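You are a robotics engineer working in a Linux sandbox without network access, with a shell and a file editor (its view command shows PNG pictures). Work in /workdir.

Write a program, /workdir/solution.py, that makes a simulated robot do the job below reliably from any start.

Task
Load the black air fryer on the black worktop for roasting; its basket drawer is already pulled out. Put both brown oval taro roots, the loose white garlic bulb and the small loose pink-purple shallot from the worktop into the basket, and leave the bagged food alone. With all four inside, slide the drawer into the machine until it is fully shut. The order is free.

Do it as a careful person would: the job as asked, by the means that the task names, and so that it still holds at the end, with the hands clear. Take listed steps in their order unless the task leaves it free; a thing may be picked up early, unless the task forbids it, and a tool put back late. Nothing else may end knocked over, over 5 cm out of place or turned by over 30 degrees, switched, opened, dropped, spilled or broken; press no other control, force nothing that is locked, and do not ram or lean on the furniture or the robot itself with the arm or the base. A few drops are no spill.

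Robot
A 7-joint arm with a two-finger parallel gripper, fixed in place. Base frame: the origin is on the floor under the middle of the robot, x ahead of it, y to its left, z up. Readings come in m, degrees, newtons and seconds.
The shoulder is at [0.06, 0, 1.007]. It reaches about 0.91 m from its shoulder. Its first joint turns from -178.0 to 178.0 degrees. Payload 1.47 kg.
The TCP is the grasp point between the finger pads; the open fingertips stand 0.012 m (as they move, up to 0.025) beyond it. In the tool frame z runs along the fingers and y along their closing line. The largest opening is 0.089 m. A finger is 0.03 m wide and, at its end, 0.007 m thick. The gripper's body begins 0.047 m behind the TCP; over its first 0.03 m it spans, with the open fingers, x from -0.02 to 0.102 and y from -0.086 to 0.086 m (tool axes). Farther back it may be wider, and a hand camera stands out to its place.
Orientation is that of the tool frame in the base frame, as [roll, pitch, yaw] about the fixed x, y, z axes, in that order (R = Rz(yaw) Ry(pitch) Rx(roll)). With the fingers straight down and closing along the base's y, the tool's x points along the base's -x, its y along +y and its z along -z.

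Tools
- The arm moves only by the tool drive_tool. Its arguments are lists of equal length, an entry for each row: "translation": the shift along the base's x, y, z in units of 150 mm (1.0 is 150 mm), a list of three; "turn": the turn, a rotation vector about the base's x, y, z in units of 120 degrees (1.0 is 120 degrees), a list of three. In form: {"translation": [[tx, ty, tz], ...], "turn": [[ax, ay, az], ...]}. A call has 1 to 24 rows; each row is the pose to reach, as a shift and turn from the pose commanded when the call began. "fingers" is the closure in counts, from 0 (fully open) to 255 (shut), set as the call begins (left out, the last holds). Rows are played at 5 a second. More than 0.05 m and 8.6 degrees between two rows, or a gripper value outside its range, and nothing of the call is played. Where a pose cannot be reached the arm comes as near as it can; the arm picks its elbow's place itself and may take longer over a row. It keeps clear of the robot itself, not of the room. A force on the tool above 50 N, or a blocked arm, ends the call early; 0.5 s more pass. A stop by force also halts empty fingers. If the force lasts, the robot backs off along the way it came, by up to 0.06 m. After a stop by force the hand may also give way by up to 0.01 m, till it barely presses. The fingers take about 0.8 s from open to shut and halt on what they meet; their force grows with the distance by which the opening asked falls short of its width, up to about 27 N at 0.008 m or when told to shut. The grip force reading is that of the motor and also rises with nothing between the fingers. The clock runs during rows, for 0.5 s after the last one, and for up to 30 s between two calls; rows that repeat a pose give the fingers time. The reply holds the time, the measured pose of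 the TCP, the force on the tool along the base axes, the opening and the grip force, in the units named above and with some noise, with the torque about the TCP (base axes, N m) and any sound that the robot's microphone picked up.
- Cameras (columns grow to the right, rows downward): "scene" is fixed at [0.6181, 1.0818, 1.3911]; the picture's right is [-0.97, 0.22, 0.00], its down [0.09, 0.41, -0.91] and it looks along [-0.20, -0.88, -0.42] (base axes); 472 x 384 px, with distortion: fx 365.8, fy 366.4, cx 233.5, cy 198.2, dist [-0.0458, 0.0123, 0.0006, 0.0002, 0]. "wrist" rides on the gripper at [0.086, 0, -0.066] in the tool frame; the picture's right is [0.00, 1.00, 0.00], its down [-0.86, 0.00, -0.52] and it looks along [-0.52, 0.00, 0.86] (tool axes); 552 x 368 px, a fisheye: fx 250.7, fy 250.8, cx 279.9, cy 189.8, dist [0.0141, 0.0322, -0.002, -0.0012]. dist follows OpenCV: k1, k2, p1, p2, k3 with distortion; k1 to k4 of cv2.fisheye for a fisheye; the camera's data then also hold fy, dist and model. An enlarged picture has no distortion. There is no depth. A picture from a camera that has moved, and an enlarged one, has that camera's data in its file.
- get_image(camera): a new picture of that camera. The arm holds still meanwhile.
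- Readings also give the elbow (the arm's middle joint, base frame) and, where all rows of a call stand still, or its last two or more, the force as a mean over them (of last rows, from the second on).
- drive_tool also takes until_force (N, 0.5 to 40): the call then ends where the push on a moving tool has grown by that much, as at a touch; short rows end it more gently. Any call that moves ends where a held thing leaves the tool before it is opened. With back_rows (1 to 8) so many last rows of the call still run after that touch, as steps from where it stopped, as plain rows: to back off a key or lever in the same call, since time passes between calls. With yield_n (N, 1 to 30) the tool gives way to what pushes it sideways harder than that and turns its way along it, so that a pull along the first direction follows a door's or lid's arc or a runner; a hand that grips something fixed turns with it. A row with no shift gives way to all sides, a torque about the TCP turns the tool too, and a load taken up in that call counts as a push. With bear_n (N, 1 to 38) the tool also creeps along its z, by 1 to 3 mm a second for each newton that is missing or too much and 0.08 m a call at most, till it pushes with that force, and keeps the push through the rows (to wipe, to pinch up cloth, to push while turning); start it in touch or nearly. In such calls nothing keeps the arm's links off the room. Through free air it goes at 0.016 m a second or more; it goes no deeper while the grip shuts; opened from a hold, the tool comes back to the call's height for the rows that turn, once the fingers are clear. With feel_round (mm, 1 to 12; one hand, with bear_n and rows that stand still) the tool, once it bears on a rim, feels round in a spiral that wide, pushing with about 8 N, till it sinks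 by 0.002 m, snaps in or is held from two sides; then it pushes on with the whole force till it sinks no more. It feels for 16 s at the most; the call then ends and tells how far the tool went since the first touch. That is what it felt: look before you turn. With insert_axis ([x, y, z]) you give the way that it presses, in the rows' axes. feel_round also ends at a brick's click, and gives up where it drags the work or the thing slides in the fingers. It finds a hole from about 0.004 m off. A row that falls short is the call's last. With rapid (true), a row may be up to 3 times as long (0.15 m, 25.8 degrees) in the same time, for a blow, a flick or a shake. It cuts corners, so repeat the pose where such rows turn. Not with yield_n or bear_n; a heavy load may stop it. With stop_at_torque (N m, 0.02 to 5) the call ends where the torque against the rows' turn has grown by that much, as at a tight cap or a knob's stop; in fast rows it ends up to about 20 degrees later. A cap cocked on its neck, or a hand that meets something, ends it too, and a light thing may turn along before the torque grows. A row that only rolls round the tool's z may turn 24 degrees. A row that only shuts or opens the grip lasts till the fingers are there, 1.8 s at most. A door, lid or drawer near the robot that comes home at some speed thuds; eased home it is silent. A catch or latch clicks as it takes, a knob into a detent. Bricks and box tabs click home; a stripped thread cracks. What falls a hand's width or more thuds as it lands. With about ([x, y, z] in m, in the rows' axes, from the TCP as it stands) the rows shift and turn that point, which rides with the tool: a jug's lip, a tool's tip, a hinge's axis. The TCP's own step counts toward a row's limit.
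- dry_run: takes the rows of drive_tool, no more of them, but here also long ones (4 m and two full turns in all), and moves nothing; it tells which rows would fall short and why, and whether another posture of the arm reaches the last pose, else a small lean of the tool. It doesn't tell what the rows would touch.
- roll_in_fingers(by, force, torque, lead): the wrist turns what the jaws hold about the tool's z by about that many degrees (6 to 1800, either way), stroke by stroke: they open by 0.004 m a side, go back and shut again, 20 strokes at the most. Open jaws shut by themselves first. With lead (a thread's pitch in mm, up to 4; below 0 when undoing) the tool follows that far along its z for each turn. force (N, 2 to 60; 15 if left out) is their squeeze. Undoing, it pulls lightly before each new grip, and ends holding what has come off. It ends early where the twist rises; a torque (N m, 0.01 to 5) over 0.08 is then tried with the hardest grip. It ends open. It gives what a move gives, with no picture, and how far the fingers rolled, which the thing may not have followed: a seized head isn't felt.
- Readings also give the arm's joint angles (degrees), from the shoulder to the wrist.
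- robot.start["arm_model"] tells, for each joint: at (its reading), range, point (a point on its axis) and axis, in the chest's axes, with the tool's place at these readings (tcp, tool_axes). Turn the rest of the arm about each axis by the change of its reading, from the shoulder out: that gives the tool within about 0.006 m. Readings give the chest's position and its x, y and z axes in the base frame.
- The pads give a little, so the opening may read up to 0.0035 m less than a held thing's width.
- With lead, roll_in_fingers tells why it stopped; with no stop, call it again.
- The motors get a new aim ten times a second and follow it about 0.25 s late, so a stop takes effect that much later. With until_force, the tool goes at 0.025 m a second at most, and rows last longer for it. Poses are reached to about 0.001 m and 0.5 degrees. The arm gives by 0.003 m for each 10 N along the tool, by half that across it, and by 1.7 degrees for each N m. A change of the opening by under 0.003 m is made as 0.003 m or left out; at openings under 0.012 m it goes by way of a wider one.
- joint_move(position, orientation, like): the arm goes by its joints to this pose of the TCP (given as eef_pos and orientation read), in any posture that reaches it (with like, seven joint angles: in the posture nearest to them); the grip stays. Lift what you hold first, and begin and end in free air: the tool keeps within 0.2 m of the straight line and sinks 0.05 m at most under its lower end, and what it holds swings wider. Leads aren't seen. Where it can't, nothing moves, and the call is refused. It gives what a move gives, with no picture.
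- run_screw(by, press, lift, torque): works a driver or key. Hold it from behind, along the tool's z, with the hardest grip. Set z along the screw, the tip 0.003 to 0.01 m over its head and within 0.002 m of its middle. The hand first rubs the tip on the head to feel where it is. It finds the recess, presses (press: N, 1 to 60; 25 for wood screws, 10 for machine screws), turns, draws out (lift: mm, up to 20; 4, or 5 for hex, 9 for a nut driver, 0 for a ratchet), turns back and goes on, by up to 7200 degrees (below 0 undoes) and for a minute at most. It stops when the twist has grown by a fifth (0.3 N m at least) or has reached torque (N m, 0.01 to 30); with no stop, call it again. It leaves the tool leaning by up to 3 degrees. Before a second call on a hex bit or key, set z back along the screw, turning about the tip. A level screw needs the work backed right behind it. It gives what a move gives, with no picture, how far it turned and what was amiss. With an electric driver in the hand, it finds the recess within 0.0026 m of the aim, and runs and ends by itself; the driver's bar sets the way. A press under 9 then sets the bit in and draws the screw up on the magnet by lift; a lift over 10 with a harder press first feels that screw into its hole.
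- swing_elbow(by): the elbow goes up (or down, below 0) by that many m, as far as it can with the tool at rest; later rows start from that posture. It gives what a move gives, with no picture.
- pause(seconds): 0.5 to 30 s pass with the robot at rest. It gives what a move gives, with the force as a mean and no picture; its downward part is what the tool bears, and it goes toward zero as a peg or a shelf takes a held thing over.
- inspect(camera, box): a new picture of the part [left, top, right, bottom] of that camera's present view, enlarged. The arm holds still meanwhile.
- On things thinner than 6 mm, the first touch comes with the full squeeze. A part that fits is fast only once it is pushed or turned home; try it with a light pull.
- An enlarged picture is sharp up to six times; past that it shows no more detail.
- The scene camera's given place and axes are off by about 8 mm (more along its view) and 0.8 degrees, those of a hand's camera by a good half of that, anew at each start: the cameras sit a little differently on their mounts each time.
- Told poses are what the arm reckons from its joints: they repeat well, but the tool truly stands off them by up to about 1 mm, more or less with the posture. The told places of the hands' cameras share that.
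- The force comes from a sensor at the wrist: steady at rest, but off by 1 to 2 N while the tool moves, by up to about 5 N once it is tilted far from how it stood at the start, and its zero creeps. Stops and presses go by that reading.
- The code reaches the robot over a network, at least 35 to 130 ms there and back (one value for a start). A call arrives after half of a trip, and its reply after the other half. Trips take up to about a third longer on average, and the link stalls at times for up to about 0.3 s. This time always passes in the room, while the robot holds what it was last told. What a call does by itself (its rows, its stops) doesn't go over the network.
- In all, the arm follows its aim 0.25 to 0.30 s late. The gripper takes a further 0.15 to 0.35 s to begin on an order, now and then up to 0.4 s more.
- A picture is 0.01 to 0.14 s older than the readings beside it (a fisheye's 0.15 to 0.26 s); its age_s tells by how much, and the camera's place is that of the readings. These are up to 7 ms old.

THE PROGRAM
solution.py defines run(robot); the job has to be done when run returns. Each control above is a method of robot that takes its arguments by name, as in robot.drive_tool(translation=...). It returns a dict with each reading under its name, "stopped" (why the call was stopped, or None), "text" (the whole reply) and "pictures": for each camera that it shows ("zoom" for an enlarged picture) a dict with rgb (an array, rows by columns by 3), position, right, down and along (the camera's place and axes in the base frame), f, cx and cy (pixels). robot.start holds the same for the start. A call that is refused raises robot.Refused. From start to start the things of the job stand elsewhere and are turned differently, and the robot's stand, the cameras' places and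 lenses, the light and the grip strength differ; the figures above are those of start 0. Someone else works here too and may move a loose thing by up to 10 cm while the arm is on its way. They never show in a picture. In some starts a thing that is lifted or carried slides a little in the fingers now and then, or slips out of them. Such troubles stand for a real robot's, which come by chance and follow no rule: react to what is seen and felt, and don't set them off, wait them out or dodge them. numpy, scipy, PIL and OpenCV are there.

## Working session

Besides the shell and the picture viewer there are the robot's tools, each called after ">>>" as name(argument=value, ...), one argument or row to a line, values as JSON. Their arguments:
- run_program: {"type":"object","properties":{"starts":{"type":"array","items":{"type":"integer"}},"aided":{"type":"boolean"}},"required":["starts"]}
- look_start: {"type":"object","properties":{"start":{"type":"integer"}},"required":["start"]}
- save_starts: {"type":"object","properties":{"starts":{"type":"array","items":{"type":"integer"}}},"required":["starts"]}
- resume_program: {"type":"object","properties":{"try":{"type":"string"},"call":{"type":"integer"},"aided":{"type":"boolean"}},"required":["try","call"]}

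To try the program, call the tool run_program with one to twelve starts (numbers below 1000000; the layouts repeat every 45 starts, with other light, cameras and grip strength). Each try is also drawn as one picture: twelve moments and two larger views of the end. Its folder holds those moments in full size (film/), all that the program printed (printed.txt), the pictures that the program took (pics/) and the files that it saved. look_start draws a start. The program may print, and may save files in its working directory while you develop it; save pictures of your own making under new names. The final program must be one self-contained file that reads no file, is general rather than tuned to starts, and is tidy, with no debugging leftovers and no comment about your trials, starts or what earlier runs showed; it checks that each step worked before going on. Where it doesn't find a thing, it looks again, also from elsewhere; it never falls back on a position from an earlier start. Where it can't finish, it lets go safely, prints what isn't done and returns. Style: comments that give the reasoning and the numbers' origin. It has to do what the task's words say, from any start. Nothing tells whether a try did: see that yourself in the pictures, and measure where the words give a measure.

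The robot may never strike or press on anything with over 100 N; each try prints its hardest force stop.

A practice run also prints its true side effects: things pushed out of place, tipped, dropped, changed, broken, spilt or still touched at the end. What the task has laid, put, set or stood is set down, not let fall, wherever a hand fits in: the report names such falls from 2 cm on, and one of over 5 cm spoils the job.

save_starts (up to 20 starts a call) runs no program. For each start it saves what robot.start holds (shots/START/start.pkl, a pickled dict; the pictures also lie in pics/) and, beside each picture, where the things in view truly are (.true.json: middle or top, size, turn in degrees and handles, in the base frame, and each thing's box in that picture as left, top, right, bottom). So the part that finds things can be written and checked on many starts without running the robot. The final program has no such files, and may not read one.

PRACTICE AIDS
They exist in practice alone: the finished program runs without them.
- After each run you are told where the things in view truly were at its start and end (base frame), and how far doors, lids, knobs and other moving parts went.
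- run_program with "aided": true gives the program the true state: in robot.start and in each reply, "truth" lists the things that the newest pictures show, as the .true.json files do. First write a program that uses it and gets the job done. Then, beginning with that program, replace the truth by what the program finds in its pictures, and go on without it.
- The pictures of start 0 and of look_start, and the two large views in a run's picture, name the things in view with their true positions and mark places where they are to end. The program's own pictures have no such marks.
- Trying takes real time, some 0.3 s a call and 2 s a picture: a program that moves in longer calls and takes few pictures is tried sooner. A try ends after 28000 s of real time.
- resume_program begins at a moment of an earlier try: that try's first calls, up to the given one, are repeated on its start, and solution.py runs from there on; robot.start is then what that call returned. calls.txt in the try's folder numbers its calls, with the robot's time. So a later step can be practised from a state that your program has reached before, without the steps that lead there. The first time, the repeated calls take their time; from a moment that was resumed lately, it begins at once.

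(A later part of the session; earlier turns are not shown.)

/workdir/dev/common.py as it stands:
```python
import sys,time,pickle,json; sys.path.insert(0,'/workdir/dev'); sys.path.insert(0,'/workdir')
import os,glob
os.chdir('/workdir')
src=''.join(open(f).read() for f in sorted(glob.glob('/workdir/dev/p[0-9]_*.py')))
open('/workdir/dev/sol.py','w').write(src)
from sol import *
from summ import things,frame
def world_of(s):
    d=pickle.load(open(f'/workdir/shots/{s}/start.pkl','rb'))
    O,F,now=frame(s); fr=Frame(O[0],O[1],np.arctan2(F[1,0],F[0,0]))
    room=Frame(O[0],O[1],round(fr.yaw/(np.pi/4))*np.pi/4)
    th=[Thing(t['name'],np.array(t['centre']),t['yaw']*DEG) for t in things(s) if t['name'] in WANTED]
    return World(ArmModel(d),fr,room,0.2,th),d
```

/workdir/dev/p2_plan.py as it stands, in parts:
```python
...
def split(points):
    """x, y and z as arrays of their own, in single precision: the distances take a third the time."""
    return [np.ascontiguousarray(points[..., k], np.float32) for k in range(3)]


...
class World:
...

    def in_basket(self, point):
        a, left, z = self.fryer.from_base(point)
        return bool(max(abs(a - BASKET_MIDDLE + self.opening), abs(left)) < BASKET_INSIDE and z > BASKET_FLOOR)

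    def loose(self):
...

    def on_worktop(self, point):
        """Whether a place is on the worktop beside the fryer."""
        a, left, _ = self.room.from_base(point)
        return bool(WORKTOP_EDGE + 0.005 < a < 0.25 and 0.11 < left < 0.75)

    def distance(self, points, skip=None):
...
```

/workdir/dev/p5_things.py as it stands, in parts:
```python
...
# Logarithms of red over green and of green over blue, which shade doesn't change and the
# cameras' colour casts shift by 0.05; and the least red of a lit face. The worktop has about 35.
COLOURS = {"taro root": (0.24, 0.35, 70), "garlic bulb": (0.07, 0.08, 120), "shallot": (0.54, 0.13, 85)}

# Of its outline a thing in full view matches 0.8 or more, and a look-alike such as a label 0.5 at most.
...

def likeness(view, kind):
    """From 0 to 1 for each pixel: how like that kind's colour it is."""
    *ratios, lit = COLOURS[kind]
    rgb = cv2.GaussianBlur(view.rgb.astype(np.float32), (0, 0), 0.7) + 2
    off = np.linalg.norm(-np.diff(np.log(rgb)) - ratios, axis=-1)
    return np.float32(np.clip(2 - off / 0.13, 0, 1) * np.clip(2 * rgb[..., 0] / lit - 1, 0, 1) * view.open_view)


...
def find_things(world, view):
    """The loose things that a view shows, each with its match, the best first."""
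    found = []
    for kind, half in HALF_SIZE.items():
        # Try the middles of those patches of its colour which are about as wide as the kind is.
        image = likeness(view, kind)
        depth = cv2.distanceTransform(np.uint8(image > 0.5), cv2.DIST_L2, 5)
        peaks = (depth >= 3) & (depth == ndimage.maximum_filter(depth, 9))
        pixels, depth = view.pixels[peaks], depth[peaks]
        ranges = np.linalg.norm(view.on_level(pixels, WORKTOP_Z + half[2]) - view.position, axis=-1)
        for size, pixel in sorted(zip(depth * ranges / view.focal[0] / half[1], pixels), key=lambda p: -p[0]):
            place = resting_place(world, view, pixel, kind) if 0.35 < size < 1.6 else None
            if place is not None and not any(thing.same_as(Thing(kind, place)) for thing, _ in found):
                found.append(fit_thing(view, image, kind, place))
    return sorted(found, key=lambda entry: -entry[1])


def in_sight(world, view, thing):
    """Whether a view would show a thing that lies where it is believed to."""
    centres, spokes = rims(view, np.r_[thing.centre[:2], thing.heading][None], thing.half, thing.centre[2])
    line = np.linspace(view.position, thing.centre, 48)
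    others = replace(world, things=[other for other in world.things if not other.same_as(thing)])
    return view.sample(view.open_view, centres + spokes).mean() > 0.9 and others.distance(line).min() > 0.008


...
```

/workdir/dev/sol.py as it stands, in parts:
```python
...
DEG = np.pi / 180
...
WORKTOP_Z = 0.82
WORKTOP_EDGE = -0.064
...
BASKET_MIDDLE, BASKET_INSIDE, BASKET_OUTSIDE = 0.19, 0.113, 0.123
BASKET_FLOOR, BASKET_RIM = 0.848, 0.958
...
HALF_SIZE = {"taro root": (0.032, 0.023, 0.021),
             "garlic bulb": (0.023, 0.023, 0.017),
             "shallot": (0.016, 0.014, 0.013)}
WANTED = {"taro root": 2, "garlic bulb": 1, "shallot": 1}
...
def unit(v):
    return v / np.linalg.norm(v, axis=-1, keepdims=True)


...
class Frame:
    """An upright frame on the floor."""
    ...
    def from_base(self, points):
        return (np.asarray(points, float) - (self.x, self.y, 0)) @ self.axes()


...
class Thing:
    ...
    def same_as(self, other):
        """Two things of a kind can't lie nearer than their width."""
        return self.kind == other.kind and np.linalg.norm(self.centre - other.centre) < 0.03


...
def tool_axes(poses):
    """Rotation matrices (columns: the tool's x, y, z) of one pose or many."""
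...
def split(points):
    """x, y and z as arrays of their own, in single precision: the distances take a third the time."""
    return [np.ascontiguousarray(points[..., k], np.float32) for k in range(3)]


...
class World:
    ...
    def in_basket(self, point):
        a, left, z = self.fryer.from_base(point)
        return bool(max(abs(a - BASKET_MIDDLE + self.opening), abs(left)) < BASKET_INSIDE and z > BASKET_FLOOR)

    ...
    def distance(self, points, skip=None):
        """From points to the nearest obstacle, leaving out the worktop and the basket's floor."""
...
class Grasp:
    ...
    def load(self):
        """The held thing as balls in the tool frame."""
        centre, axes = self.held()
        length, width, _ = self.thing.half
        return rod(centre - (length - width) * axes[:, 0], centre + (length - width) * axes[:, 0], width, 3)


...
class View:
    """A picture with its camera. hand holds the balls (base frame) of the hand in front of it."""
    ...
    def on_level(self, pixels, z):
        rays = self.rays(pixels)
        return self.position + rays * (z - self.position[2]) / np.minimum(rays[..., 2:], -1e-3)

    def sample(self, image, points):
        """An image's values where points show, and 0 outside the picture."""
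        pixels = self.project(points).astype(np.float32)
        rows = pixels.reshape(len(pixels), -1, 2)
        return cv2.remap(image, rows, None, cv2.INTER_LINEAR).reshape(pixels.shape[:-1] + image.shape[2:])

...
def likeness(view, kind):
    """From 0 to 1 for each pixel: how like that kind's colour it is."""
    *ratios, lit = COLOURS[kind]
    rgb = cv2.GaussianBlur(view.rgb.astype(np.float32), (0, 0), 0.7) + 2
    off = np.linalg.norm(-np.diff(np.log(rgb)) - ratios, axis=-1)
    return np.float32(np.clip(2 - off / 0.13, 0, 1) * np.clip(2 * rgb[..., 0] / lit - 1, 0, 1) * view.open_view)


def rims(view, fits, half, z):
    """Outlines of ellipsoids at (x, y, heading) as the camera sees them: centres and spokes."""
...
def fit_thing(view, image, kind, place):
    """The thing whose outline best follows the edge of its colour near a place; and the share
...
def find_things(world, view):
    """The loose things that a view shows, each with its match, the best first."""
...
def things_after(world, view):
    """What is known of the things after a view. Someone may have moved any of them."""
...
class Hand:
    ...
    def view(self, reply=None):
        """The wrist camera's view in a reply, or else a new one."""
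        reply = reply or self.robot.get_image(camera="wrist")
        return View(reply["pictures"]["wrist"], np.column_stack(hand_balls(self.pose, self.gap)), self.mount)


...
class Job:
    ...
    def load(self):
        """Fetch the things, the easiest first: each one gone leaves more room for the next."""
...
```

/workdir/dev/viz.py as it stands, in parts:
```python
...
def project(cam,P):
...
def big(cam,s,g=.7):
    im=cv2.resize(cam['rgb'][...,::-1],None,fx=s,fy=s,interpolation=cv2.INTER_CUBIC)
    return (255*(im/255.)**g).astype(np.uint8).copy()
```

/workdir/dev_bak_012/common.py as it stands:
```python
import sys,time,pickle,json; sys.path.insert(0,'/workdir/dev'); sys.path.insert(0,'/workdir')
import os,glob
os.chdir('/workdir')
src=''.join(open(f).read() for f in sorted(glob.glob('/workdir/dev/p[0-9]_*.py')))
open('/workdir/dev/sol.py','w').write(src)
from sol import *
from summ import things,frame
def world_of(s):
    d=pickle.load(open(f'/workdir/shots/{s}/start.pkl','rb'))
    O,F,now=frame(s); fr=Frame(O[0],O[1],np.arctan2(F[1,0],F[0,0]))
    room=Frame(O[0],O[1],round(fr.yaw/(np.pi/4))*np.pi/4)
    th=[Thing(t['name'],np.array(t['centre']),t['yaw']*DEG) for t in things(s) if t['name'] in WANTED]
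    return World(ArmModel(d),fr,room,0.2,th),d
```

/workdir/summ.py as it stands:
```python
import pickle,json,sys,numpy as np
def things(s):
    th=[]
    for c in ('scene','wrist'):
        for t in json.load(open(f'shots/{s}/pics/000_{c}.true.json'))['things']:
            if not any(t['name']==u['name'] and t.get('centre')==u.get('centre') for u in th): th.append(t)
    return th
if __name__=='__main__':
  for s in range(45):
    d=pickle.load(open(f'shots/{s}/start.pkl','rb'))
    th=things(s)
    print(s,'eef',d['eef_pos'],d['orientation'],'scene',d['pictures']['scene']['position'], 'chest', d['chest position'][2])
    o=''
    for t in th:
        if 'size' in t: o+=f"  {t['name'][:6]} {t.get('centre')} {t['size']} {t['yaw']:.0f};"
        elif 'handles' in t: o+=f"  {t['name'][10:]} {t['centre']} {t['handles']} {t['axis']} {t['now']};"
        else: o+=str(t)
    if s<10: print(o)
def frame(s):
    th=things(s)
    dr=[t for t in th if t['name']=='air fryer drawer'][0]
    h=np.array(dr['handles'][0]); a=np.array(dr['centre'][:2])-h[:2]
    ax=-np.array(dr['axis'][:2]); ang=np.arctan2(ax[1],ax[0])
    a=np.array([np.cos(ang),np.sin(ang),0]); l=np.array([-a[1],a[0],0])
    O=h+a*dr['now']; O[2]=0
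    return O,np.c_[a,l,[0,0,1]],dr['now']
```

View /workdir/v/a.png

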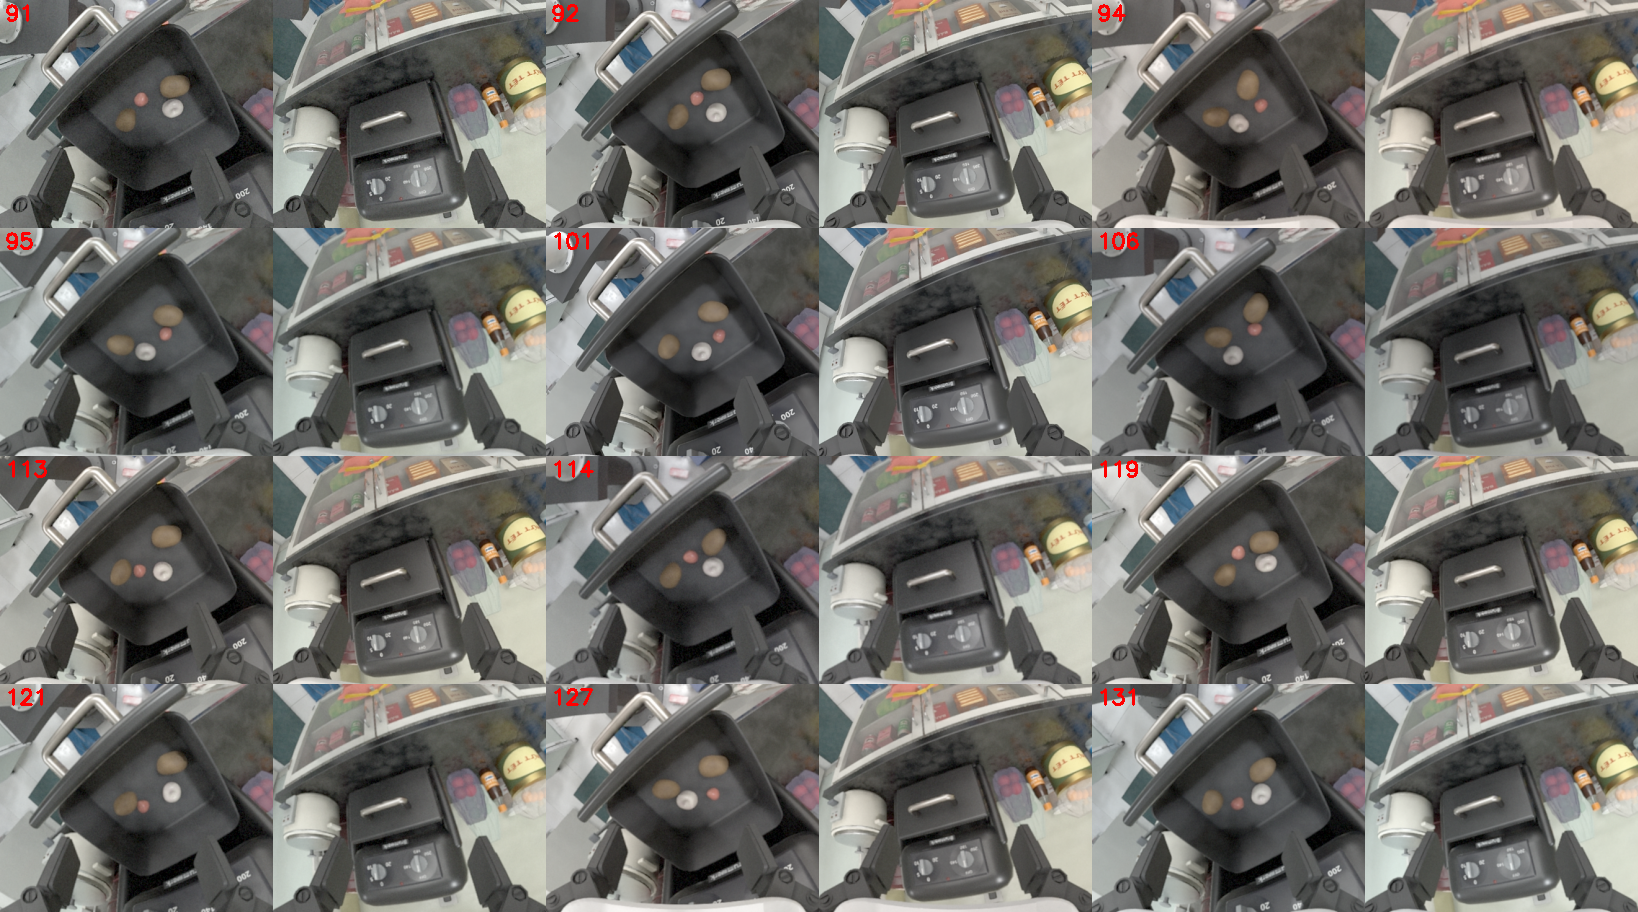

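```bash
cd /workdir && cat > dev/moved.py <<'E'
from common import *
for d in sorted(glob.glob(f'/workdir/runs/{sys.argv[1]}_start*'),key=lambda f:int(f.split('start')[1])):
    s=int(d.split('start')[1]); L=pickle.load(open(d+'/log.pkl','rb')); T=[t for t in things(s%45) if t['name'] in WANTED]
    worst=0;n=0
    for e in L:
        w=e['world']
        if not w: continue
        for k,c,h in w['things']:
            if c[2]<0.85:
                dd=min([np.linalg.norm(np.array(t['centre'])[:2]-c[:2]) for t in T if t['name']==k] or [-1]); worst=max(worst,dd)
    print(s,round(worst*1000),end='; ')
print()
E
python dev/moved.py 013; python dev/moved.py 011; grep -il "slip\|left the\|leaves" runs/*/debug.txt runs/*/printed.txt; cat runs/013_start91/debug.txt | cut -c1-170 | sed -n 1,30p; cat runs/013_start91/calls.txt | sed -n 14,75p | tr '\n' ';'
```

```text
91 4; 92 4; 94 3; 95 5; 101 4; 106 5; 113 4; 114 7; 119 4; 121 4; 127 4; 131 5; 
48 5; 54 5; 60 4; 63 5; 70 5; 71 6; 76 5; 79 7; 
[22]   view5 t(66,642) s(133,694) t(10,694) open 0.200
[22]   view5 t(64,643) s(134,693) t(11,693) g(110,536) open 0.200
[22]   view5 t(64,644) s(134,693) t(12,693) g(110,536) open 0.200
[22]   view5 t(66,645) s(133,693) t(12,694) g(109,536) open 0.200
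[22] survey [251.4 452.4  45.7] room [252.9 453.9  44.9] 0.2 mount [3.7 1.2 8.8] [-0.  -0.2 -0.4]
[31]   view6 t(65,643) s(134,693) t(12,693) g(110,536) open 0.200
[37]   view7 t(64,645) s(134,693) t(12,693) g(110,536) open 0.200
[37] aim taro root room0 17 room 17 width 46 pose [  7. 269. 847.  -0.   1.  81.] moved [-0.5  2.3]
[49] take True gap 0.0456
[64]   short {'until_force': 3} at [-27. -56. 877.  -6.  12. 120.] goal [-27. -57. 866.  -6.  12. 120.] F [-0.2, 0.0, 0.2] gap 0.0456 stopped in row 14: touch  []
[68] set_down True [-27. -57. 876.  -6.  12. 120.] {}
[74]   view8 s(133,694) t(12,693) g(110,536) tB(284,398) open 0.197
[78]   view9 s(134,693) t(12,693) g(110,536) open 0.197
[83]   view10 s(134,693) t(12,693) g(110,536) open 0.197
[88]   view11 s(133,693) t(12,694) g(109,536) open 0.197
[96]   view12 s(134,693) g(110,536) t(12,694) open 0.197
[100]   view13 s(134,693) g(110,536) t(12,694) open 0.197
[104]   view14 s(135,694) g(110,536) t(12,694) open 0.197
[109]   view15 s(134,693) g(110,536) t(12,694) tB(285,398) open 0.197
[116]   view16 g(110,537) t(12,693) s(134,693) tB(285,398) open 0.197
[116] aim taro root room0 55 room 54 width 46 pose [  5. 339. 847.   0.  -1. 171.] moved [ 0.5 -0.9]
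[127] take True gap 0.044
[148]   short {'until_force': 3} at [ -20.   60.  877.   -8.  -16. -121.] goal [ -20.   60.  866.   -9.  -16. -120.] F [0.2, 0.0, 0.6] gap 0.044 stopped in row 14: touch 
[152] set_down True [ -20.   60.  876.   -9.  -16. -120.] {}
[166]   view17 g(110,537) s(133,693) tB(285,398) tB(193,489) open 0.197
[171]   view18 g(110,537) s(134,693) tB(193,489) open 0.197
[175]   view19 g(110,536) s(134,693) tB(193,489) open 0.197
[181]   view20 g(109,536) s(133,693) tB(193,489) open 0.197
[188]   view21 g(111,536) s(135,693) tB(193,489) open 0.197
[193]   view22 g(111,536) s(135,693) tB(193,489) open 0.197
14 21.9 s swing_elbow;15 22.0 s get_image;16 26.7 s drive_tool;17 29.9 s drive_tool;18 30.9 s swing_elbow;19 30.9 s get_image;20 33.1 s drive_tool;21 36.1 s drive_tool;22 37.1 s swing_elbow;23 37.1 s get_image;24 38.5 s drive_tool;25 39.8 s drive_tool;26 42.6 s drive_tool;27 45.2 s drive_tool;28 47.0 s drive_tool;29 49.0 s drive_tool;30 52.6 s drive_tool;31 55.9 s drive_tool;32 60.3 s drive_tool;33 63.7 s drive_tool;34 64.5 s drive_tool;35 65.7 s drive_tool;36 68.5 s drive_tool;37 71.4 s drive_tool;38 72.6 s drive_tool;39 73.5 s swing_elbow;40 73.6 s get_image;41 77.2 s drive_tool;42 78.1 s swing_elbow;43 78.2 s get_image;44 81.8 s drive_tool;45 82.7 s swing_elbow;46 82.8 s get_image;47 86.8 s drive_tool;48 88.1 s swing_elbow;49 88.2 s get_image;50 91.6 s drive_tool;51 94.7 s drive_tool;52 95.6 s swing_elbow;53 95.6 s get_image;54 99.4 s drive_tool;55 100.3 s swing_elbow;56 100.5 s get_image;57 103.1 s drive_tool;58 104.0 s swing_elbow;59 104.0 s get_image;60 108.0 s drive_tool;61 108.9 s swing_elbow;62 109.0 s get_image;63 110.9 s drive_tool;64 115.0 s drive_tool;65 115.9 s swing_elbow;66 116.0 s get_image;67 117.3 s drive_tool;68 118.4 s drive_tool;69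 123.0 s drive_tool;70 124.9 s drive_tool;71 127.0 s drive_tool;72 131.5 s drive_tool;73 135.7 s drive_tool;74 139.7 s drive_tool;75 144.1 s drive_tool;
```

```bash
cd /workdir && cat > dev/lost.py <<'E'
from common import *
from viz import big
# views in which a known thing that had not been taken was dropped from the list
ims=[]
for d in sorted(glob.glob(f'/workdir/runs/{sys.argv[1]}_start*'),key=lambda f:int(f.split('start')[1])):
    s=int(d.split('start')[1]); L=pickle.load(open(d+'/log.pkl','rb')); arm=world_of(s%45)[0].arm
    for i,e in enumerate(L):
        w=e['world']
        if not w or not w['things']: continue
        W=World(arm,Frame(*w['fryer']),Frame(*w['room']),w['opening'],[Thing(*t) for t in w['things']])
        v=View(e['picture'],e['hand'],e['mount']); after=things_after(W,v)
        for t in W.things:
            if not any(t.same_as(a) for a in after):
                im=likeness(v,t.kind); f,m=fit_thing(v,im,t.kind,t.centre); p=v.project(t.centre)
                print(s,i,t.kind,'basket' if W.in_basket(t.centre) else 'top',p.round(),'match',round(m,2),'rgb',v.sample(v.rgb,t.centre[None]).ravel(),'range',round(np.linalg.norm(t.centre-v.position),2))
                c=cv2.getRectSubPix(big(e['picture'],1,.6),(120,120),tuple(p.astype(float))); c=cv2.resize(c,None,fx=2,fy=2); cv2.circle(c,(120,120),3,(0,0,255),1); cv2.putText(c,f'{s}/{i}',(5,20),0,.6,(0,0,255),2); ims.append(c)
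ims=ims[:18]
while len(ims)%6: ims.append(ims[0]*0)
if ims: cv2.imwrite('v/a.png',np.vstack([np.hstack(ims[i:i+6]) for i in range(0,len(ims),6)]))
E
python dev/lost.py 013
```

```text
91 9 taro root basket [ 46. 219.] match 0.2 rgb [59 48 34] range 0.49
91 18 taro root basket [ 46. 219.] match 0.01 rgb [32 23 12] range 0.49
101 9 taro root basket [ 62. 205.] match 0.24 rgb [42 32 20] range 0.52
114 10 taro root basket [ 67. 195.] match 0.24 rgb [50 39 26] range 0.53
114 22 taro root basket [ 69. 196.] match 0.24 rgb [50 40 27] range 0.53
119 12 taro root basket [ 64. 208.] match 0.05 rgb [32 23 12] range 0.5
127 10 garlic bulb basket [ 79. 197.] match 0.18 rgb [68 64 55] range 0.5
127 22 garlic bulb basket [ 81. 198.] match 0.07 rgb [59 54 46] range 0.5
127 22 taro root basket [ 58. 179.] match 0.0 rgb [30 21 11] range 0.51
```

View /workdir/v/a.png

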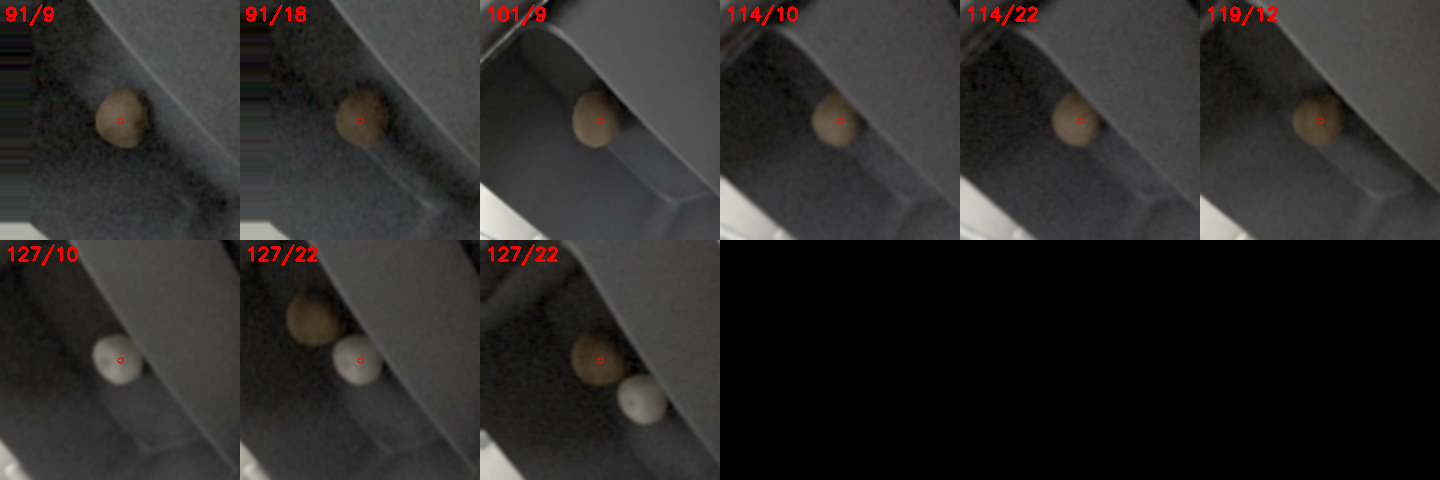

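```bash
cd /workdir && cat > dev/tbasket.py <<'E'
from common import *
R={k:[] for k in WANTED}
for d in sorted(glob.glob('/workdir/runs/01[0134]_start*')):
    if not os.path.exists(d+'/log.pkl'): continue
    s=int(d.split('start')[1]); L=pickle.load(open(d+'/log.pkl','rb')); arm=world_of(s%45)[0].arm
    k=max(i for i,e in enumerate(L) if e['world'] and e['world']['opening']>.1 and abs(e['pose'][2]-1.1)<.002)
    e=L[k]; w=e['world']; W=World(arm,Frame(*w['fryer']),Frame(*w['room']),w['opening'],[])
    v=View(e['picture'],e['hand'],e['mount'])
    f=[(t,m) for t,m in find_things(W,v) if W.in_basket(t.centre)]
    print(s,' '.join(f"{t.kind[0]}{m:.2f}/{v.sample(v.rgb,t.centre[None]).ravel()[0]}" for t,m in f))
E
python dev/tbasket.py
```

```text
0 s0.95/139 g0.90/113 t0.76/95 t0.75/92
36 s0.94/139 g0.77/101 t0.75/96 t0.75/76
48 t0.97/105 s0.96/158 g0.88/148 t0.79/108
54 s0.90/156 g0.88/138 t0.87/106 t0.70/89
60 t0.90/106 s0.87/145 g0.83/125 t0.71/74
63 g0.98/125 t0.96/103 s0.90/151 t0.89/80
70 t1.00/129 s0.97/184 t0.97/96 g0.95/202
71 s0.96/152 t0.96/90 g0.95/161 t0.79/113
76 t0.98/121 s0.96/164 g0.92/155 t0.91/86
79 s0.92/161 t0.91/99 g0.85/138 t0.82/71
101 g0.95/124 t0.93/99 t0.90/84 s0.90/144
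106 s0.86/122 t0.80/82 g0.63/107 t0.54/68
113 g0.96/142 t0.95/102 s0.94/153 t0.91/78
114 s0.95/140 g0.92/122 t0.80/83 t0.72/76
119 s0.98/167 t0.96/99 g0.86/150 t0.74/89
121 g0.91/140 s0.90/135 t0.87/112 t0.86/73
127 t0.99/104 g0.96/143 s0.94/178 t0.89/86
131 g0.95/151 t0.89/93 s0.89/123 t0.87/83
91 s0.95/152 t0.89/87 g0.85/136 t0.57/72
92 s0.96/141 g0.95/129 t0.92/103 t0.75/78
94 t0.97/99 s0.93/148 g0.84/147 t0.72/79
95 t0.96/98 s0.90/140 t0.87/88 g0.82/121
```

```bash
cd /workdir && cat > dev/tb2.py <<'E'
from common import *
for d in sorted(glob.glob('/workdir/runs/01[0134]_start*')):
    if not os.path.exists(d+'/log.pkl'): continue
    s=int(d.split('start')[1]); L=pickle.load(open(d+'/log.pkl','rb')); arm=world_of(s%45)[0].arm
    k=max(i for i,e in enumerate(L) if e['world'] and e['world']['opening']>.1 and abs(e['pose'][2]-1.1)<.002)
    o=f'{s}: '
    for e,z in ((L[k],0),(L[3],1),(L[4],1)):
        w=L[k]['world']; W=World(arm,Frame(*w['fryer']),Frame(*w['room']),w['opening'],[])
        v=View(e['picture'],e['hand'],L[k]['mount'])
        red=cv2.GaussianBlur(v.rgb[...,0],(0,0),.7)
        if z==0:
            a,l,_=np.moveaxis(W.fryer.from_base(v.on_level(v.pixels,BASKET_RIM)),-1,0); m=(np.maximum(abs(a+.01),abs(l))<.113)&(v.open_view>0)
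        else:
            a,l,_=np.moveaxis(W.room.from_base(v.on_level(v.pixels,WORKTOP_Z)),-1,0); m=(a>-.05)&(a<.12)&(l>.17)&(l<.56)&(v.open_view>0)
        f=[(t,mm) for t,mm in find_things(W,v) if W.in_basket(t.centre)!=z and mm>.5]
        br={}
        for t,mm in f:
            c,sp=rims(v,np.r_[t.centre[:2],t.heading][None],t.half,t.centre[2]); b=np.percentile(v.sample(red,c+.75*sp),25); br[t.kind[0]]=min(br.get(t.kind[0],999),b)
        o+=f"bg {np.percentile(red[m],50):.0f},{np.percentile(red[m],85):.0f} "+' '.join(f'{k_}{b:.0f}' for k_,b in sorted(br.items()))+' | '
    print(o)
E
python dev/tb2.py
```

```text
0: bg 22,39 g120 s101 t57 | bg 34,47 g105 t72 | bg 31,52 g140 s150 t81 | 
36: bg 23,39 g113 s91 t51 | bg 33,47 g167 s122 t72 | bg 36,56 g130 s102 t59 | 
48: bg 27,45 g121 s114 t65 | bg 39,101 g120 t83 | bg 39,55 g162 s113 t101 | 
54: bg 23,46 g122 s93 t53 | bg 27,37 g128 s92 t66 | bg 33,45 g91 s111 t54 | 
60: bg 25,42 g136 s84 t58 | bg 33,43 g137 s132 | bg 33,45 g146 s128 t62 | 
63: bg 26,47 g131 s85 t68 | bg 23,33 g136 s101 t59 | bg 35,78 g155 t56 | 
70: bg 32,54 g158 s125 t80 | bg 34,51 g195 s151 t92 | bg 42,80 g212 s178 t90 | 
71: bg 31,51 g172 s108 t66 | bg 35,53 g128 s113 t86 | bg 38,56 g93 s76 t73 | 
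76: bg 29,48 g166 s114 t72 | bg 34,46 g130 s142 t80 | bg 34,70 g98 s110 t0 | 
79: bg 25,44 g117 s103 t61 | bg 41,57 g181 s123 t80 | bg 29,44 g169 s104 t60 | 
101: bg 24,42 g126 s93 t66 | bg 31,45 g113 s117 t81 | bg 36,79 g111 s92 t72 | 
106: bg 19,35 g92 s82 t49 | bg 28,38 s103 t59 | bg 25,40 g156 s122 t68 | 
113: bg 28,45 g146 s99 t68 | bg 35,51 g168 s118 t81 | bg 38,80 g137 s77 t61 | 
114: bg 21,37 g127 s102 t55 | bg 32,55 g107 t31 | bg 27,39 g124 s141 t60 | 
119: bg 25,42 g116 s122 t59 | bg 30,47 g108 s139 t73 | bg 33,55 g94 s115 t61 | 
121: bg 26,44 g152 s92 t63 | bg 39,53 g162 t35 | bg 37,50 g142 s156 t87 | 
127: bg 26,47 g141 s113 t72 | bg 38,54 g112 s54 t87 | bg 28,42 g143 s101 t70 | 
131: bg 25,42 g130 s88 t65 | bg 39,50 g150 t62 | bg 36,50 g163 s147 t80 | 
91: bg 22,39 g112 s107 t50 | bg 34,48 g153 s101 t85 | bg 34,48 g106 s80 t55 | 
92: bg 23,39 g134 s104 t56 | bg 40,83 g146 s140 t90 | bg 36,57 g166 s120 t67 | 
94: bg 23,43 g112 s106 t55 | bg 40,65 g162 s150 t73 | bg 38,63 g178 s156 t88 | 
95: bg 24,43 g106 s96 t62 | bg 41,81 g155 t70 | bg 32,45 g140 s149 t70 | 
```

```bash
cd /workdir && cat > dev/tmatch.py <<'E'
from common import *
from multiprocessing import Pool
def one(d):
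    s=int(d.split('start')[1]); L=pickle.load(open(d+'/log.pkl','rb')); arm=world_of(s%45)[0].arm
    T=[Thing(t['name'],np.array(t['centre'])) for t in things(s%45) if t['name'] in WANTED]
    w1=next(e['world'] for e in L if e['world'] and e['world']['things']); mount=L[-1]['mount']
    B=[Thing(*t) for e in L if e['world'] for t in e['world']['things'] if t[1][2]>.855]
    k=max(i for i,e in enumerate(L) if e['world'] and e['world']['opening']>.1 and abs(e['pose'][2]-1.1)<.002)
    best=[0]*4; false=[]; bas=[]; err=[]
    for i,e in enumerate(L[:k+1]):
        if i<2: continue
        w=e['world'] if e['world']['things'] else w1
        W=World(arm,Frame(*w['fryer']),Frame(*w['room']),w['opening'],[]); v=View(e['picture'],e['hand'],mount)
        for t,m in find_things(W,v):
            j=[j for j in range(4) if T[j].same_as(t)]
            if W.in_basket(t.centre):
                if i==k and m>.4: bas.append(m)
                elif i<k and not any(t.same_as(b) for b in B) and m>.3 and i<k-1: false.append((round(m,2),t.kind[0],'B',i))
            elif j:
                if i<=5: best[j[0]]=max(best[j[0]],m)
                if m>.8: err.append(np.linalg.norm((t.centre-T[j[0]].centre)[:2]))
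            elif m>.3: false.append((round(m,2),t.kind[0],i))
    return f"{s} top {min(best):.2f} basket {len(bas)} {min(bas):.2f} err {np.mean(err)*1000:.1f} {np.max(err)*1000:.1f} false {[tuple(map(str,f)) for f in sorted(false)[::-1][:2]]}".replace("'",'')
D=[d for d in sorted(glob.glob('/workdir/runs/%s_start*'%(sys.argv[1] if len(sys.argv)>1 else '01[13]'))) if os.path.exists(d+'/log.pkl')]
with Pool(2) as p: print('\n'.join(p.map(one,D)))
E
export OMP_NUM_THREADS=1; time python dev/tmatch.py
```

```text
multiprocessing.pool.RemoteTraceback: 
"""
Traceback (most recent call last):
  File "/workdir/dev/tmatch.py", line 23, in one
    return f"{s} top {min(best):.2f} basket {len(bas)} {min(bas):.2f} err {np.mean(err)*1000:.1f} {np.max(err)*1000:.1f} false {[tuple(map(str,f)) for f in sorted(false)[::-1][:2]]}".replace("'",'')
                                                                                                                                                            ~~~~~~^^^^^^^
TypeError: '<' not supported between instances of 'int' and 'str'
"""

The above exception was the direct cause of the following exception:

Traceback (most recent call last):
  File "/workdir/dev/tmatch.py", line 25, in <module>
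    with Pool(2) as p: print('\n'.join(p.map(one,D)))
                                       ~~~~~^^^^^^^
TypeError: '<' not supported between instances of 'int' and 'str'

real	0m21.615s
user	0m35.468s
sys	0m3.521s
```

```bash
cd /workdir && export OMP_NUM_THREADS=1; sed -i "s/false.append((round(m,2),t.kind\[0\],'B',i))/false.append((round(m,2),t.kind[0]+'B',i))/; s/str,f/lambda x:f'{x:.2f}' if isinstance(x,(float,np.floating)) else str(x),f/" dev/tmatch.py && python dev/tmatch.py > v/m0.txt; python - <<'E'
def edit(p,*pairs):
    s=open(p).read()
    for a,b in pairs:
        assert s.count(a)==1,(p,a,s.count(a))
        s=s.replace(a,b)
    open(p,'w').write(s)
edit('dev/p2_plan.py',
('''    def in_basket(self, point):
        a, left, z = self.fryer.from_base(point)
        return bool(max(abs(a - BASKET_MIDDLE + self.opening), abs(left)) < BASKET_INSIDE and z > BASKET_FLOOR)
''','''    def in_basket(self, points):
        a, left, z = split(self.fryer.from_base(points))
        return (np.maximum(abs(a - BASKET_MIDDLE + self.opening), abs(left)) < BASKET_INSIDE) & (z > BASKET_FLOOR)
'''),
('''    def on_worktop(self, point):
        """Whether a place is on the worktop beside the fryer."""
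        a, left, _ = self.room.from_base(point)
        return bool(WORKTOP_EDGE + 0.005 < a < 0.25 and 0.11 < left < 0.75)
''','''    def on_worktop(self, points):
        """Whether places are on the worktop beside the fryer."""
        a, left, _ = split(self.room.from_base(points))
        return (WORKTOP_EDGE + 0.005 < a) & (a < 0.25) & (0.11 < left) & (left < 0.75)
'''),
("    return [np.ascontiguousarray(points[..., k], np.float32) for k in range(3)]","    return [points[..., k].astype(np.float32) for k in range(3)]"),
)
edit('dev/p5_things.py',
('''# cameras' colour casts shift by 0.05; and the least red of a lit face. The worktop has about 35.
COLOURS = {"taro root": (0.24, 0.35, 70), "garlic bulb": (0.07, 0.08, 120), "shallot": (0.54, 0.13, 85)}
''','''# cameras' colour casts shift by 0.05; and the least red of a lit face over that of the black ground.
COLOURS = {"taro root": (0.24, 0.35, 2.0), "garlic bulb": (0.07, 0.08, 3.4), "shallot": (0.54, 0.13, 2.4)}
'''),
('''def likeness(view, kind):
''','''def ground_red(world, view):
    """How red the black ground is at each pixel: 35 on the lit worktop, down to half in shade."""
    red = np.full(view.rgb.shape[:2], 35.0)
    for part in (world.on_worktop(view.on_level(view.pixels, WORKTOP_Z)),
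                 world.in_basket(view.on_level(view.pixels, BASKET_RIM))):
        if part.any():
            red[part] = np.clip(np.median(view.rgb[part, 0]), 20, 35)
    return red


def likeness(view, kind, ground):
'''),
('''    return np.float32(np.clip(2 - off / 0.13, 0, 1) * np.clip(2 * rgb[..., 0] / lit - 1, 0, 1) * view.open_view)
''','''    bright = 2 * rgb[..., 0] / (lit * ground) - 1
    return np.float32(np.clip(2 - off / 0.13, 0, 1) * np.clip(bright, 0, 1) * view.open_view)
'''),
('''    found = []
    for kind, half in HALF_SIZE.items():''','''    found, ground = [], ground_red(world, view)
    for kind, half in HALF_SIZE.items():'''),
("image = likeness(view, kind)","image = likeness(view, kind, ground)"),
('''    """Whether a view would show a thing that lies where it is believed to."""
''','''    """Whether a view would show a thing that lies where it is believed to. Flat views see its
    shaded side, and see it at the picture's dim edge, so they don't count."""
    if unit(view.position - thing.centre)[2] < np.sin(45 * DEG):
        return False
'''),
)
E
sed -i 's/likeness(v,t.kind)/likeness(v,t.kind,ground_red(W,v))/' dev/lost.py; python dev/tmatch.py > v/m1.txt; paste -d'\n' v/m0.txt v/m1.txt
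```

```text
48 top 0.94 basket 4 0.79 err 2.1 5.2 false [(0.45, g, 5), (0.41, g, 2)]
48 top 0.94 basket 4 0.91 err 2.1 5.1 false [(0.46, g, 5), (0.42, g, 2)]
54 top 0.91 basket 4 0.70 err 2.3 4.7 false [(0.48, g, 16)]
54 top 0.91 basket 4 0.87 err 2.6 5.0 false [(0.47, g, 16)]
60 top 0.84 basket 4 0.71 err 1.7 4.4 false [(0.50, g, 14), (0.50, g, 14)]
60 top 0.86 basket 4 0.91 err 1.7 4.4 false [(0.51, g, 14), (0.50, g, 14)]
63 top 0.77 basket 4 0.89 err 2.7 4.4 false [(0.51, g, 16), (0.41, g, 29)]
63 top 0.93 basket 4 0.94 err 2.9 5.4 false [(0.48, g, 16), (0.42, g, 29)]
70 top 0.95 basket 4 0.95 err 1.7 4.7 false [(0.57, g, 18), (0.53, g, 11)]
70 top 0.95 basket 4 0.93 err 1.7 4.7 false [(0.56, g, 18), (0.52, g, 11)]
71 top 0.91 basket 4 0.79 err 3.4 6.0 false [(0.39, g, 21), (0.38, g, 21)]
71 top 0.91 basket 4 0.85 err 3.3 6.0 false [(0.38, g, 21), (0.31, g, 13)]
76 top 0.92 basket 4 0.91 err 2.4 5.5 false [(0.41, g, 4), (0.38, g, 13)]
76 top 0.91 basket 4 0.93 err 2.4 5.5 false [(0.41, g, 4), (0.38, g, 13)]
79 top 0.90 basket 4 0.82 err 3.0 6.9 false [(0.48, g, 17), (0.33, g, 25)]
79 top 0.90 basket 4 0.88 err 3.0 6.9 false [(0.47, g, 17), (0.38, g, 25)]
101 top 0.92 basket 4 0.90 err 1.9 3.9 false [(0.41, g, 10), (0.39, g, 4)]
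101 top 0.96 basket 4 0.94 err 1.9 3.9 false [(0.43, g, 10), (0.40, g, 4)]
106 top 0.96 basket 4 0.54 err 2.9 5.4 false [(0.56, g, 11), (0.37, g, 6)]
106 top 0.97 basket 4 0.91 err 2.9 5.4 false [(0.49, g, 11), (0.33, g, 5)]
113 top 0.94 basket 4 0.91 err 2.1 4.0 false [(0.37, g, 4), (0.33, t, 8)]
113 top 0.94 basket 4 0.98 err 2.0 4.0 false [(0.37, g, 4), (0.33, t, 8)]
114 top 0.89 basket 4 0.72 err 2.4 6.7 false [(0.50, g, 8), (0.44, g, 20)]
114 top 0.96 basket 4 0.90 err 2.4 6.7 false [(0.46, g, 8), (0.43, g, 20)]
119 top 0.88 basket 4 0.74 err 1.8 4.0 false [(0.44, g, 13), (0.42, g, 7)]
119 top 0.92 basket 4 0.91 err 1.8 4.1 false [(0.46, g, 7), (0.44, g, 13)]
121 top 0.93 basket 4 0.86 err 1.7 3.3 false [(0.41, g, 5), (0.36, t, 7)]
121 top 0.93 basket 4 0.93 err 1.7 3.3 false [(0.41, g, 5), (0.36, t, 7)]
127 top 0.94 basket 4 0.89 err 1.8 3.8 false [(0.48, g, 11), (0.43, g, 23)]
127 top 0.95 basket 4 0.94 err 1.9 4.2 false [(0.48, g, 11), (0.43, g, 23)]
131 top 0.89 basket 4 0.87 err 2.5 5.5 false [(0.43, g, 5), (0.41, g, 14)]
131 top 0.89 basket 4 0.90 err 2.5 5.5 false [(0.43, g, 5), (0.40, g, 14)]
91 top 0.91 basket 4 0.57 err 1.5 2.9 false [(0.41, g, 7), (0.37, g, 5)]
91 top 0.92 basket 4 0.88 err 1.5 2.8 false [(0.42, g, 7), (0.36, g, 5)]
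92 top 0.96 basket 4 0.75 err 1.9 6.3 false [(0.46, g, 6), (0.42, g, 17)]
92 top 0.96 basket 4 0.95 err 2.0 6.3 false [(0.46, g, 6), (0.42, g, 17)]
94 top 0.89 basket 4 0.72 err 1.9 3.8 false [(0.57, g, 14), (0.55, g, 14)]
94 top 0.89 basket 4 0.92 err 1.9 3.8 false [(0.57, g, 14), (0.54, g, 14)]
95 top 0.89 basket 4 0.82 err 2.1 4.3 false [(0.36, g, 9), (0.36, g, 9)]
95 top 0.89 basket 4 0.96 err 2.0 4.7 false [(0.39, g, 9), (0.37, g, 9)]
```

```bash
cd /workdir && cat > dev/fp.py <<'E'
from common import *
from viz import big
ims=[]
for r,s,i in [('011',70,18),('013',94,14),('011',60,14),('013',106,11),('011',63,16),('013',127,11)]:
    L=pickle.load(open(f'runs/{r}_start{s}/log.pkl','rb')); arm=world_of(s%45)[0].arm; e=L[i]; w=e['world']
    W=World(arm,Frame(*w['fryer']),Frame(*w['room']),w['opening'],[]); v=View(e['picture'],e['hand'],e['mount'])
    im=big(e['picture'],1,.7).copy()
    for t,m in find_things(W,v):
        if m>.35:
            p=v.project(t.centre).astype(int); cv2.circle(im,p,3,(0,0,255),-1); cv2.putText(im,f'{t.kind[0]}{m:.2f}',p+(8,0),0,.5,(0,0,255),1)
            if m<.6: print(s,W.room.from_base(t.centre).round(3),round(float(W.distance(t.centre[None])[0]),3))
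    ims.append(im)
cv2.imwrite('v/a.png',np.vstack([np.hstack(ims[i:i+3]) for i in range(0,len(ims),3)]))
E
python dev/fp.py
```

```text
70 [0.12  0.622 0.837] -0.003
70 [0.032 0.417 0.841] 0.078
94 [-0.068  0.365  0.837] 0.191
94 [0.009 0.403 0.837] 0.104
60 [0.21  0.258 0.837] -0.017
60 [0.212 0.258 0.837] -0.017
60 [0.309 0.322 0.837] -0.017
60 [0.212 0.256 0.837] -0.017
60 [0.209 0.258 0.837] -0.017
60 [0.208 0.258 0.837] -0.017
60 [0.307 0.321 0.837] -0.017
60 [0.205 0.258 0.837] -0.017
106 [-0.015  0.488  0.837] 0.113
63 [-0.037  0.381  0.837] 0.155
127 [-0.041  0.513  0.837] 0.102
```

View /workdir/v/a.png

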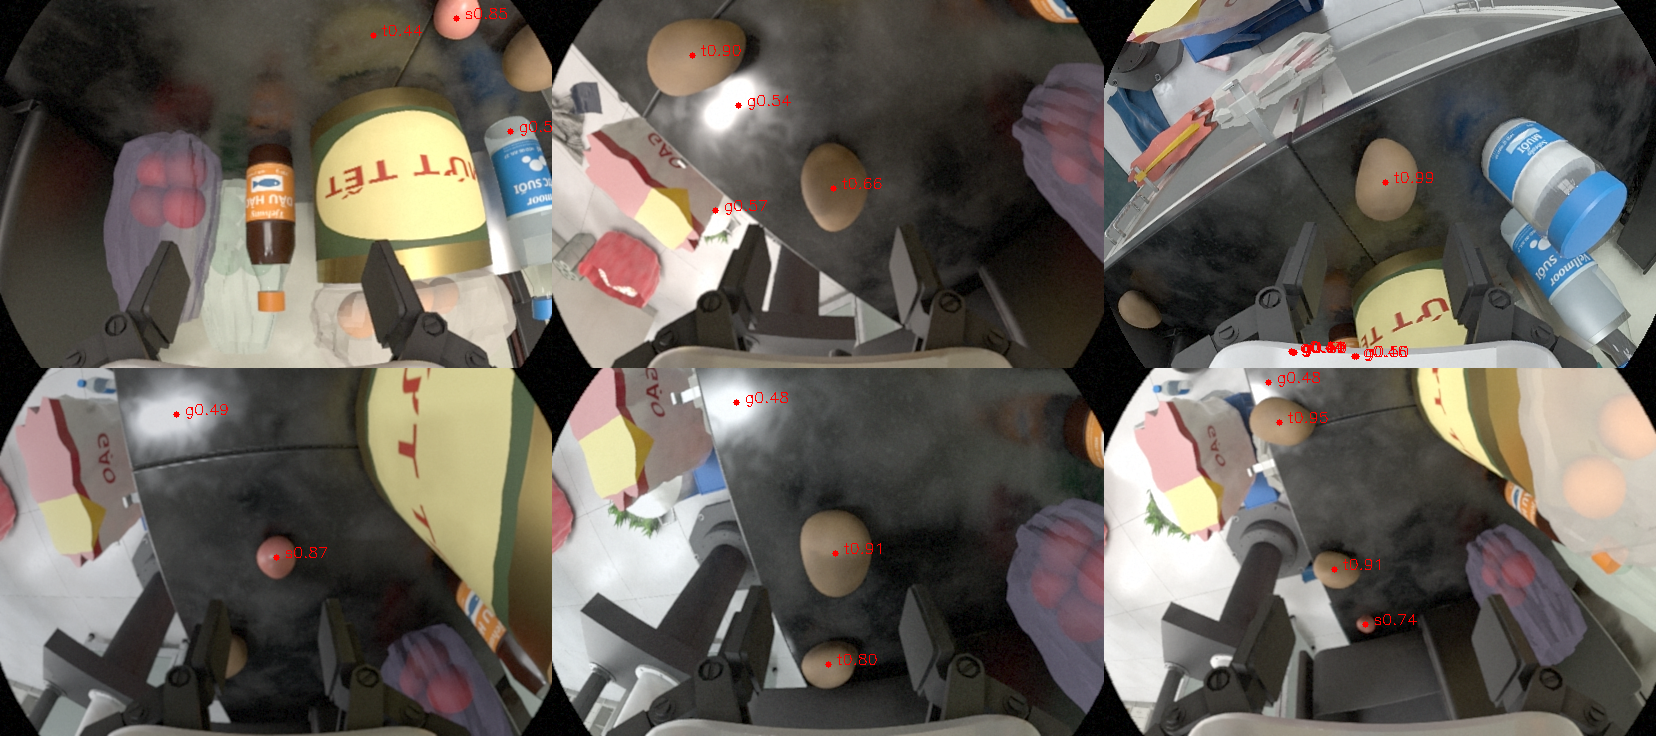

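```bash
cd /workdir && export OMP_NUM_THREADS=1; cat > dev/tcol.py <<'E'
from common import *
from multiprocessing import Pool
def one(d):
    s=int(d.split('start')[1]); L=pickle.load(open(d+'/log.pkl','rb')); arm=world_of(s%45)[0].arm
    T=[Thing(t['name'],np.array(t['centre'])) for t in things(s%45) if t['name'] in WANTED]; out=[]
    for i,e in enumerate(L):
        w=e['world']
        if not w or not w['things'] or e['pose'][2]>.96: continue
        W=World(arm,Frame(*w['fryer']),Frame(*w['room']),w['opening'],[]); v=View(e['picture'],e['hand'],e['mount'])
        f=[(t,m) for t,m in find_things(W,v) if any(t.same_as(x) for x in T)]
        t,m=min(f,key=lambda x:np.linalg.norm(x[0].centre-e['pose'][:3]))
        c,sp=rims(v,np.r_[t.centre[:2],t.heading][None],t.half,t.centre[2]); rgb=np.median(v.sample(cv2.GaussianBlur(v.rgb,(0,0),1.5),c+.7*sp)[0],0)+2
        out.append((s,i,t.kind[0],m,*(-np.diff(np.log(rgb))-COLOURS[t.kind][:2]),rgb[0]))
    return out
D=[d for d in sorted(glob.glob('/workdir/runs/01[13]_start*'))]
with Pool(2) as p: R=sum(p.map(one,D),[])
for k in 'tgs':
    A=np.array([r[3:] for r in R if r[2]==k]); print(k,len(A),'mean',A.mean(0).round(2),'min',A.min(0).round(2),'max',A.max(0).round(2))
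for r in sorted(R,key=lambda r:r[3])[:10]: print(r[:3],np.round(r[3:],2))
E
python dev/tcol.py
```

```text
multiprocessing.pool.RemoteTraceback: 
"""
Traceback (most recent call last):
  File "/workdir/dev/tcol.py", line 11, in one
    t,m=min(f,key=lambda x:np.linalg.norm(x[0].centre-e['pose'][:3]))
        ~~~^^^^^^^^^^^^^^^^^^^^^^^^^^^^^^^^^^^^^^^^^^^^^^^^^^^^^^^^^^
ValueError: min() iterable argument is empty
"""

The above exception was the direct cause of the following exception:

Traceback (most recent call last):
  File "/workdir/dev/tcol.py", line 16, in <module>
    with Pool(2) as p: R=sum(p.map(one,D),[])
                             ~~~~~^^^^^^^
ValueError: min() iterable argument is empty
```

```bash
cd /workdir && export OMP_NUM_THREADS=1; python - <<'E'
s=open('dev/tcol.py').read()
s=s.replace("""        t,m=min(f,key=lambda x:np.linalg.norm(x[0].centre-e['pose'][:3]))
""","""        aim=e['pose'][:3]+.085*tool_axes(e['pose'])[:,2]; t0=min(T,key=lambda x:np.linalg.norm(x.centre-aim))
        t,m=next((x for x in f if x[0].same_as(t0)),(t0,0))
""")
s+="""
from viz import big
ims=[]
for r in sorted(R,key=lambda r:r[3])[:6]:
    e=pickle.load(open(glob.glob(f'runs/01[13]_start{r[0]}/log.pkl')[0],'rb'))[r[1]]; v=View(e['picture'],e['hand'],e['mount']); w=e['world']
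    W=World(None,Frame(*w['fryer']),Frame(*w['room']),w['opening'],[]); k=[k for k in WANTED if k[0]==r[2]][0]
    a=big(e['picture'],1,.7).copy(); cv2.putText(a,f'{r[:3]} {r[3]:.2f}',(5,20),0,.6,(0,0,255),2)
    b=cv2.cvtColor(np.uint8(likeness(v,k,ground_red(W,v))*200+55*v.open_view),cv2.COLOR_GRAY2BGR)
    ims.append(np.vstack([a[:,100:450],b[:,100:450]]))
cv2.imwrite('v/a.png',cv2.resize(np.hstack(ims),None,fx=.8,fy=.8,interpolation=cv2.INTER_AREA))
"""
open('dev/tcol.py','w').write(s)
E
python dev/tcol.py
```

```text
t 40 mean [9.000e-01 0.000e+00 2.000e-02 9.376e+01] min [ 6.6e-01 -4.0e-02 -5.0e-02  4.6e+01] max [1.000e+00 9.000e-02 8.000e-02 1.375e+02]
g 23 mean [9.1000e-01 0.0000e+00 1.0000e-02 1.6033e+02] min [ 7.80e-01 -4.00e-02 -5.00e-02  8.15e+01] max [1.000e+00 6.000e-02 1.000e-01 2.085e+02]
s 21 mean [8.6000e-01 3.0000e-02 4.0000e-02 1.1914e+02] min [ 0.   -0.44 -0.06 33.  ] max [9.900e-01 1.500e-01 1.100e-01 1.845e+02]
(48, 19, 's') [ 0.   -0.44 -0.06 33.  ]
(94, 14, 't') [ 0.66  0.09  0.08 73.  ]
(60, 17, 't') [ 6.6e-01 -1.0e-02  7.0e-02  4.6e+01]
(114, 20, 's') [7.0e-01 5.0e-02 2.0e-02 9.6e+01]
(48, 17, 's') [7.100e-01 1.500e-01 6.000e-02 1.045e+02]
(79, 17, 't') [7.1e-01 1.0e-02 4.0e-02 7.7e+01]
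(106, 14, 't') [ 7.10e-01  1.00e-02 -0.00e+00  5.45e+01]
(119, 7, 't') [ 7.70e-01 -0.00e+00  1.00e-02  8.35e+01]
(127, 29, 's') [7.7e-01 7.0e-02 1.0e-01 8.0e+01]
(91, 7, 't') [ 7.7e-01 -4.0e-02 -1.0e-02  6.8e+01]
```

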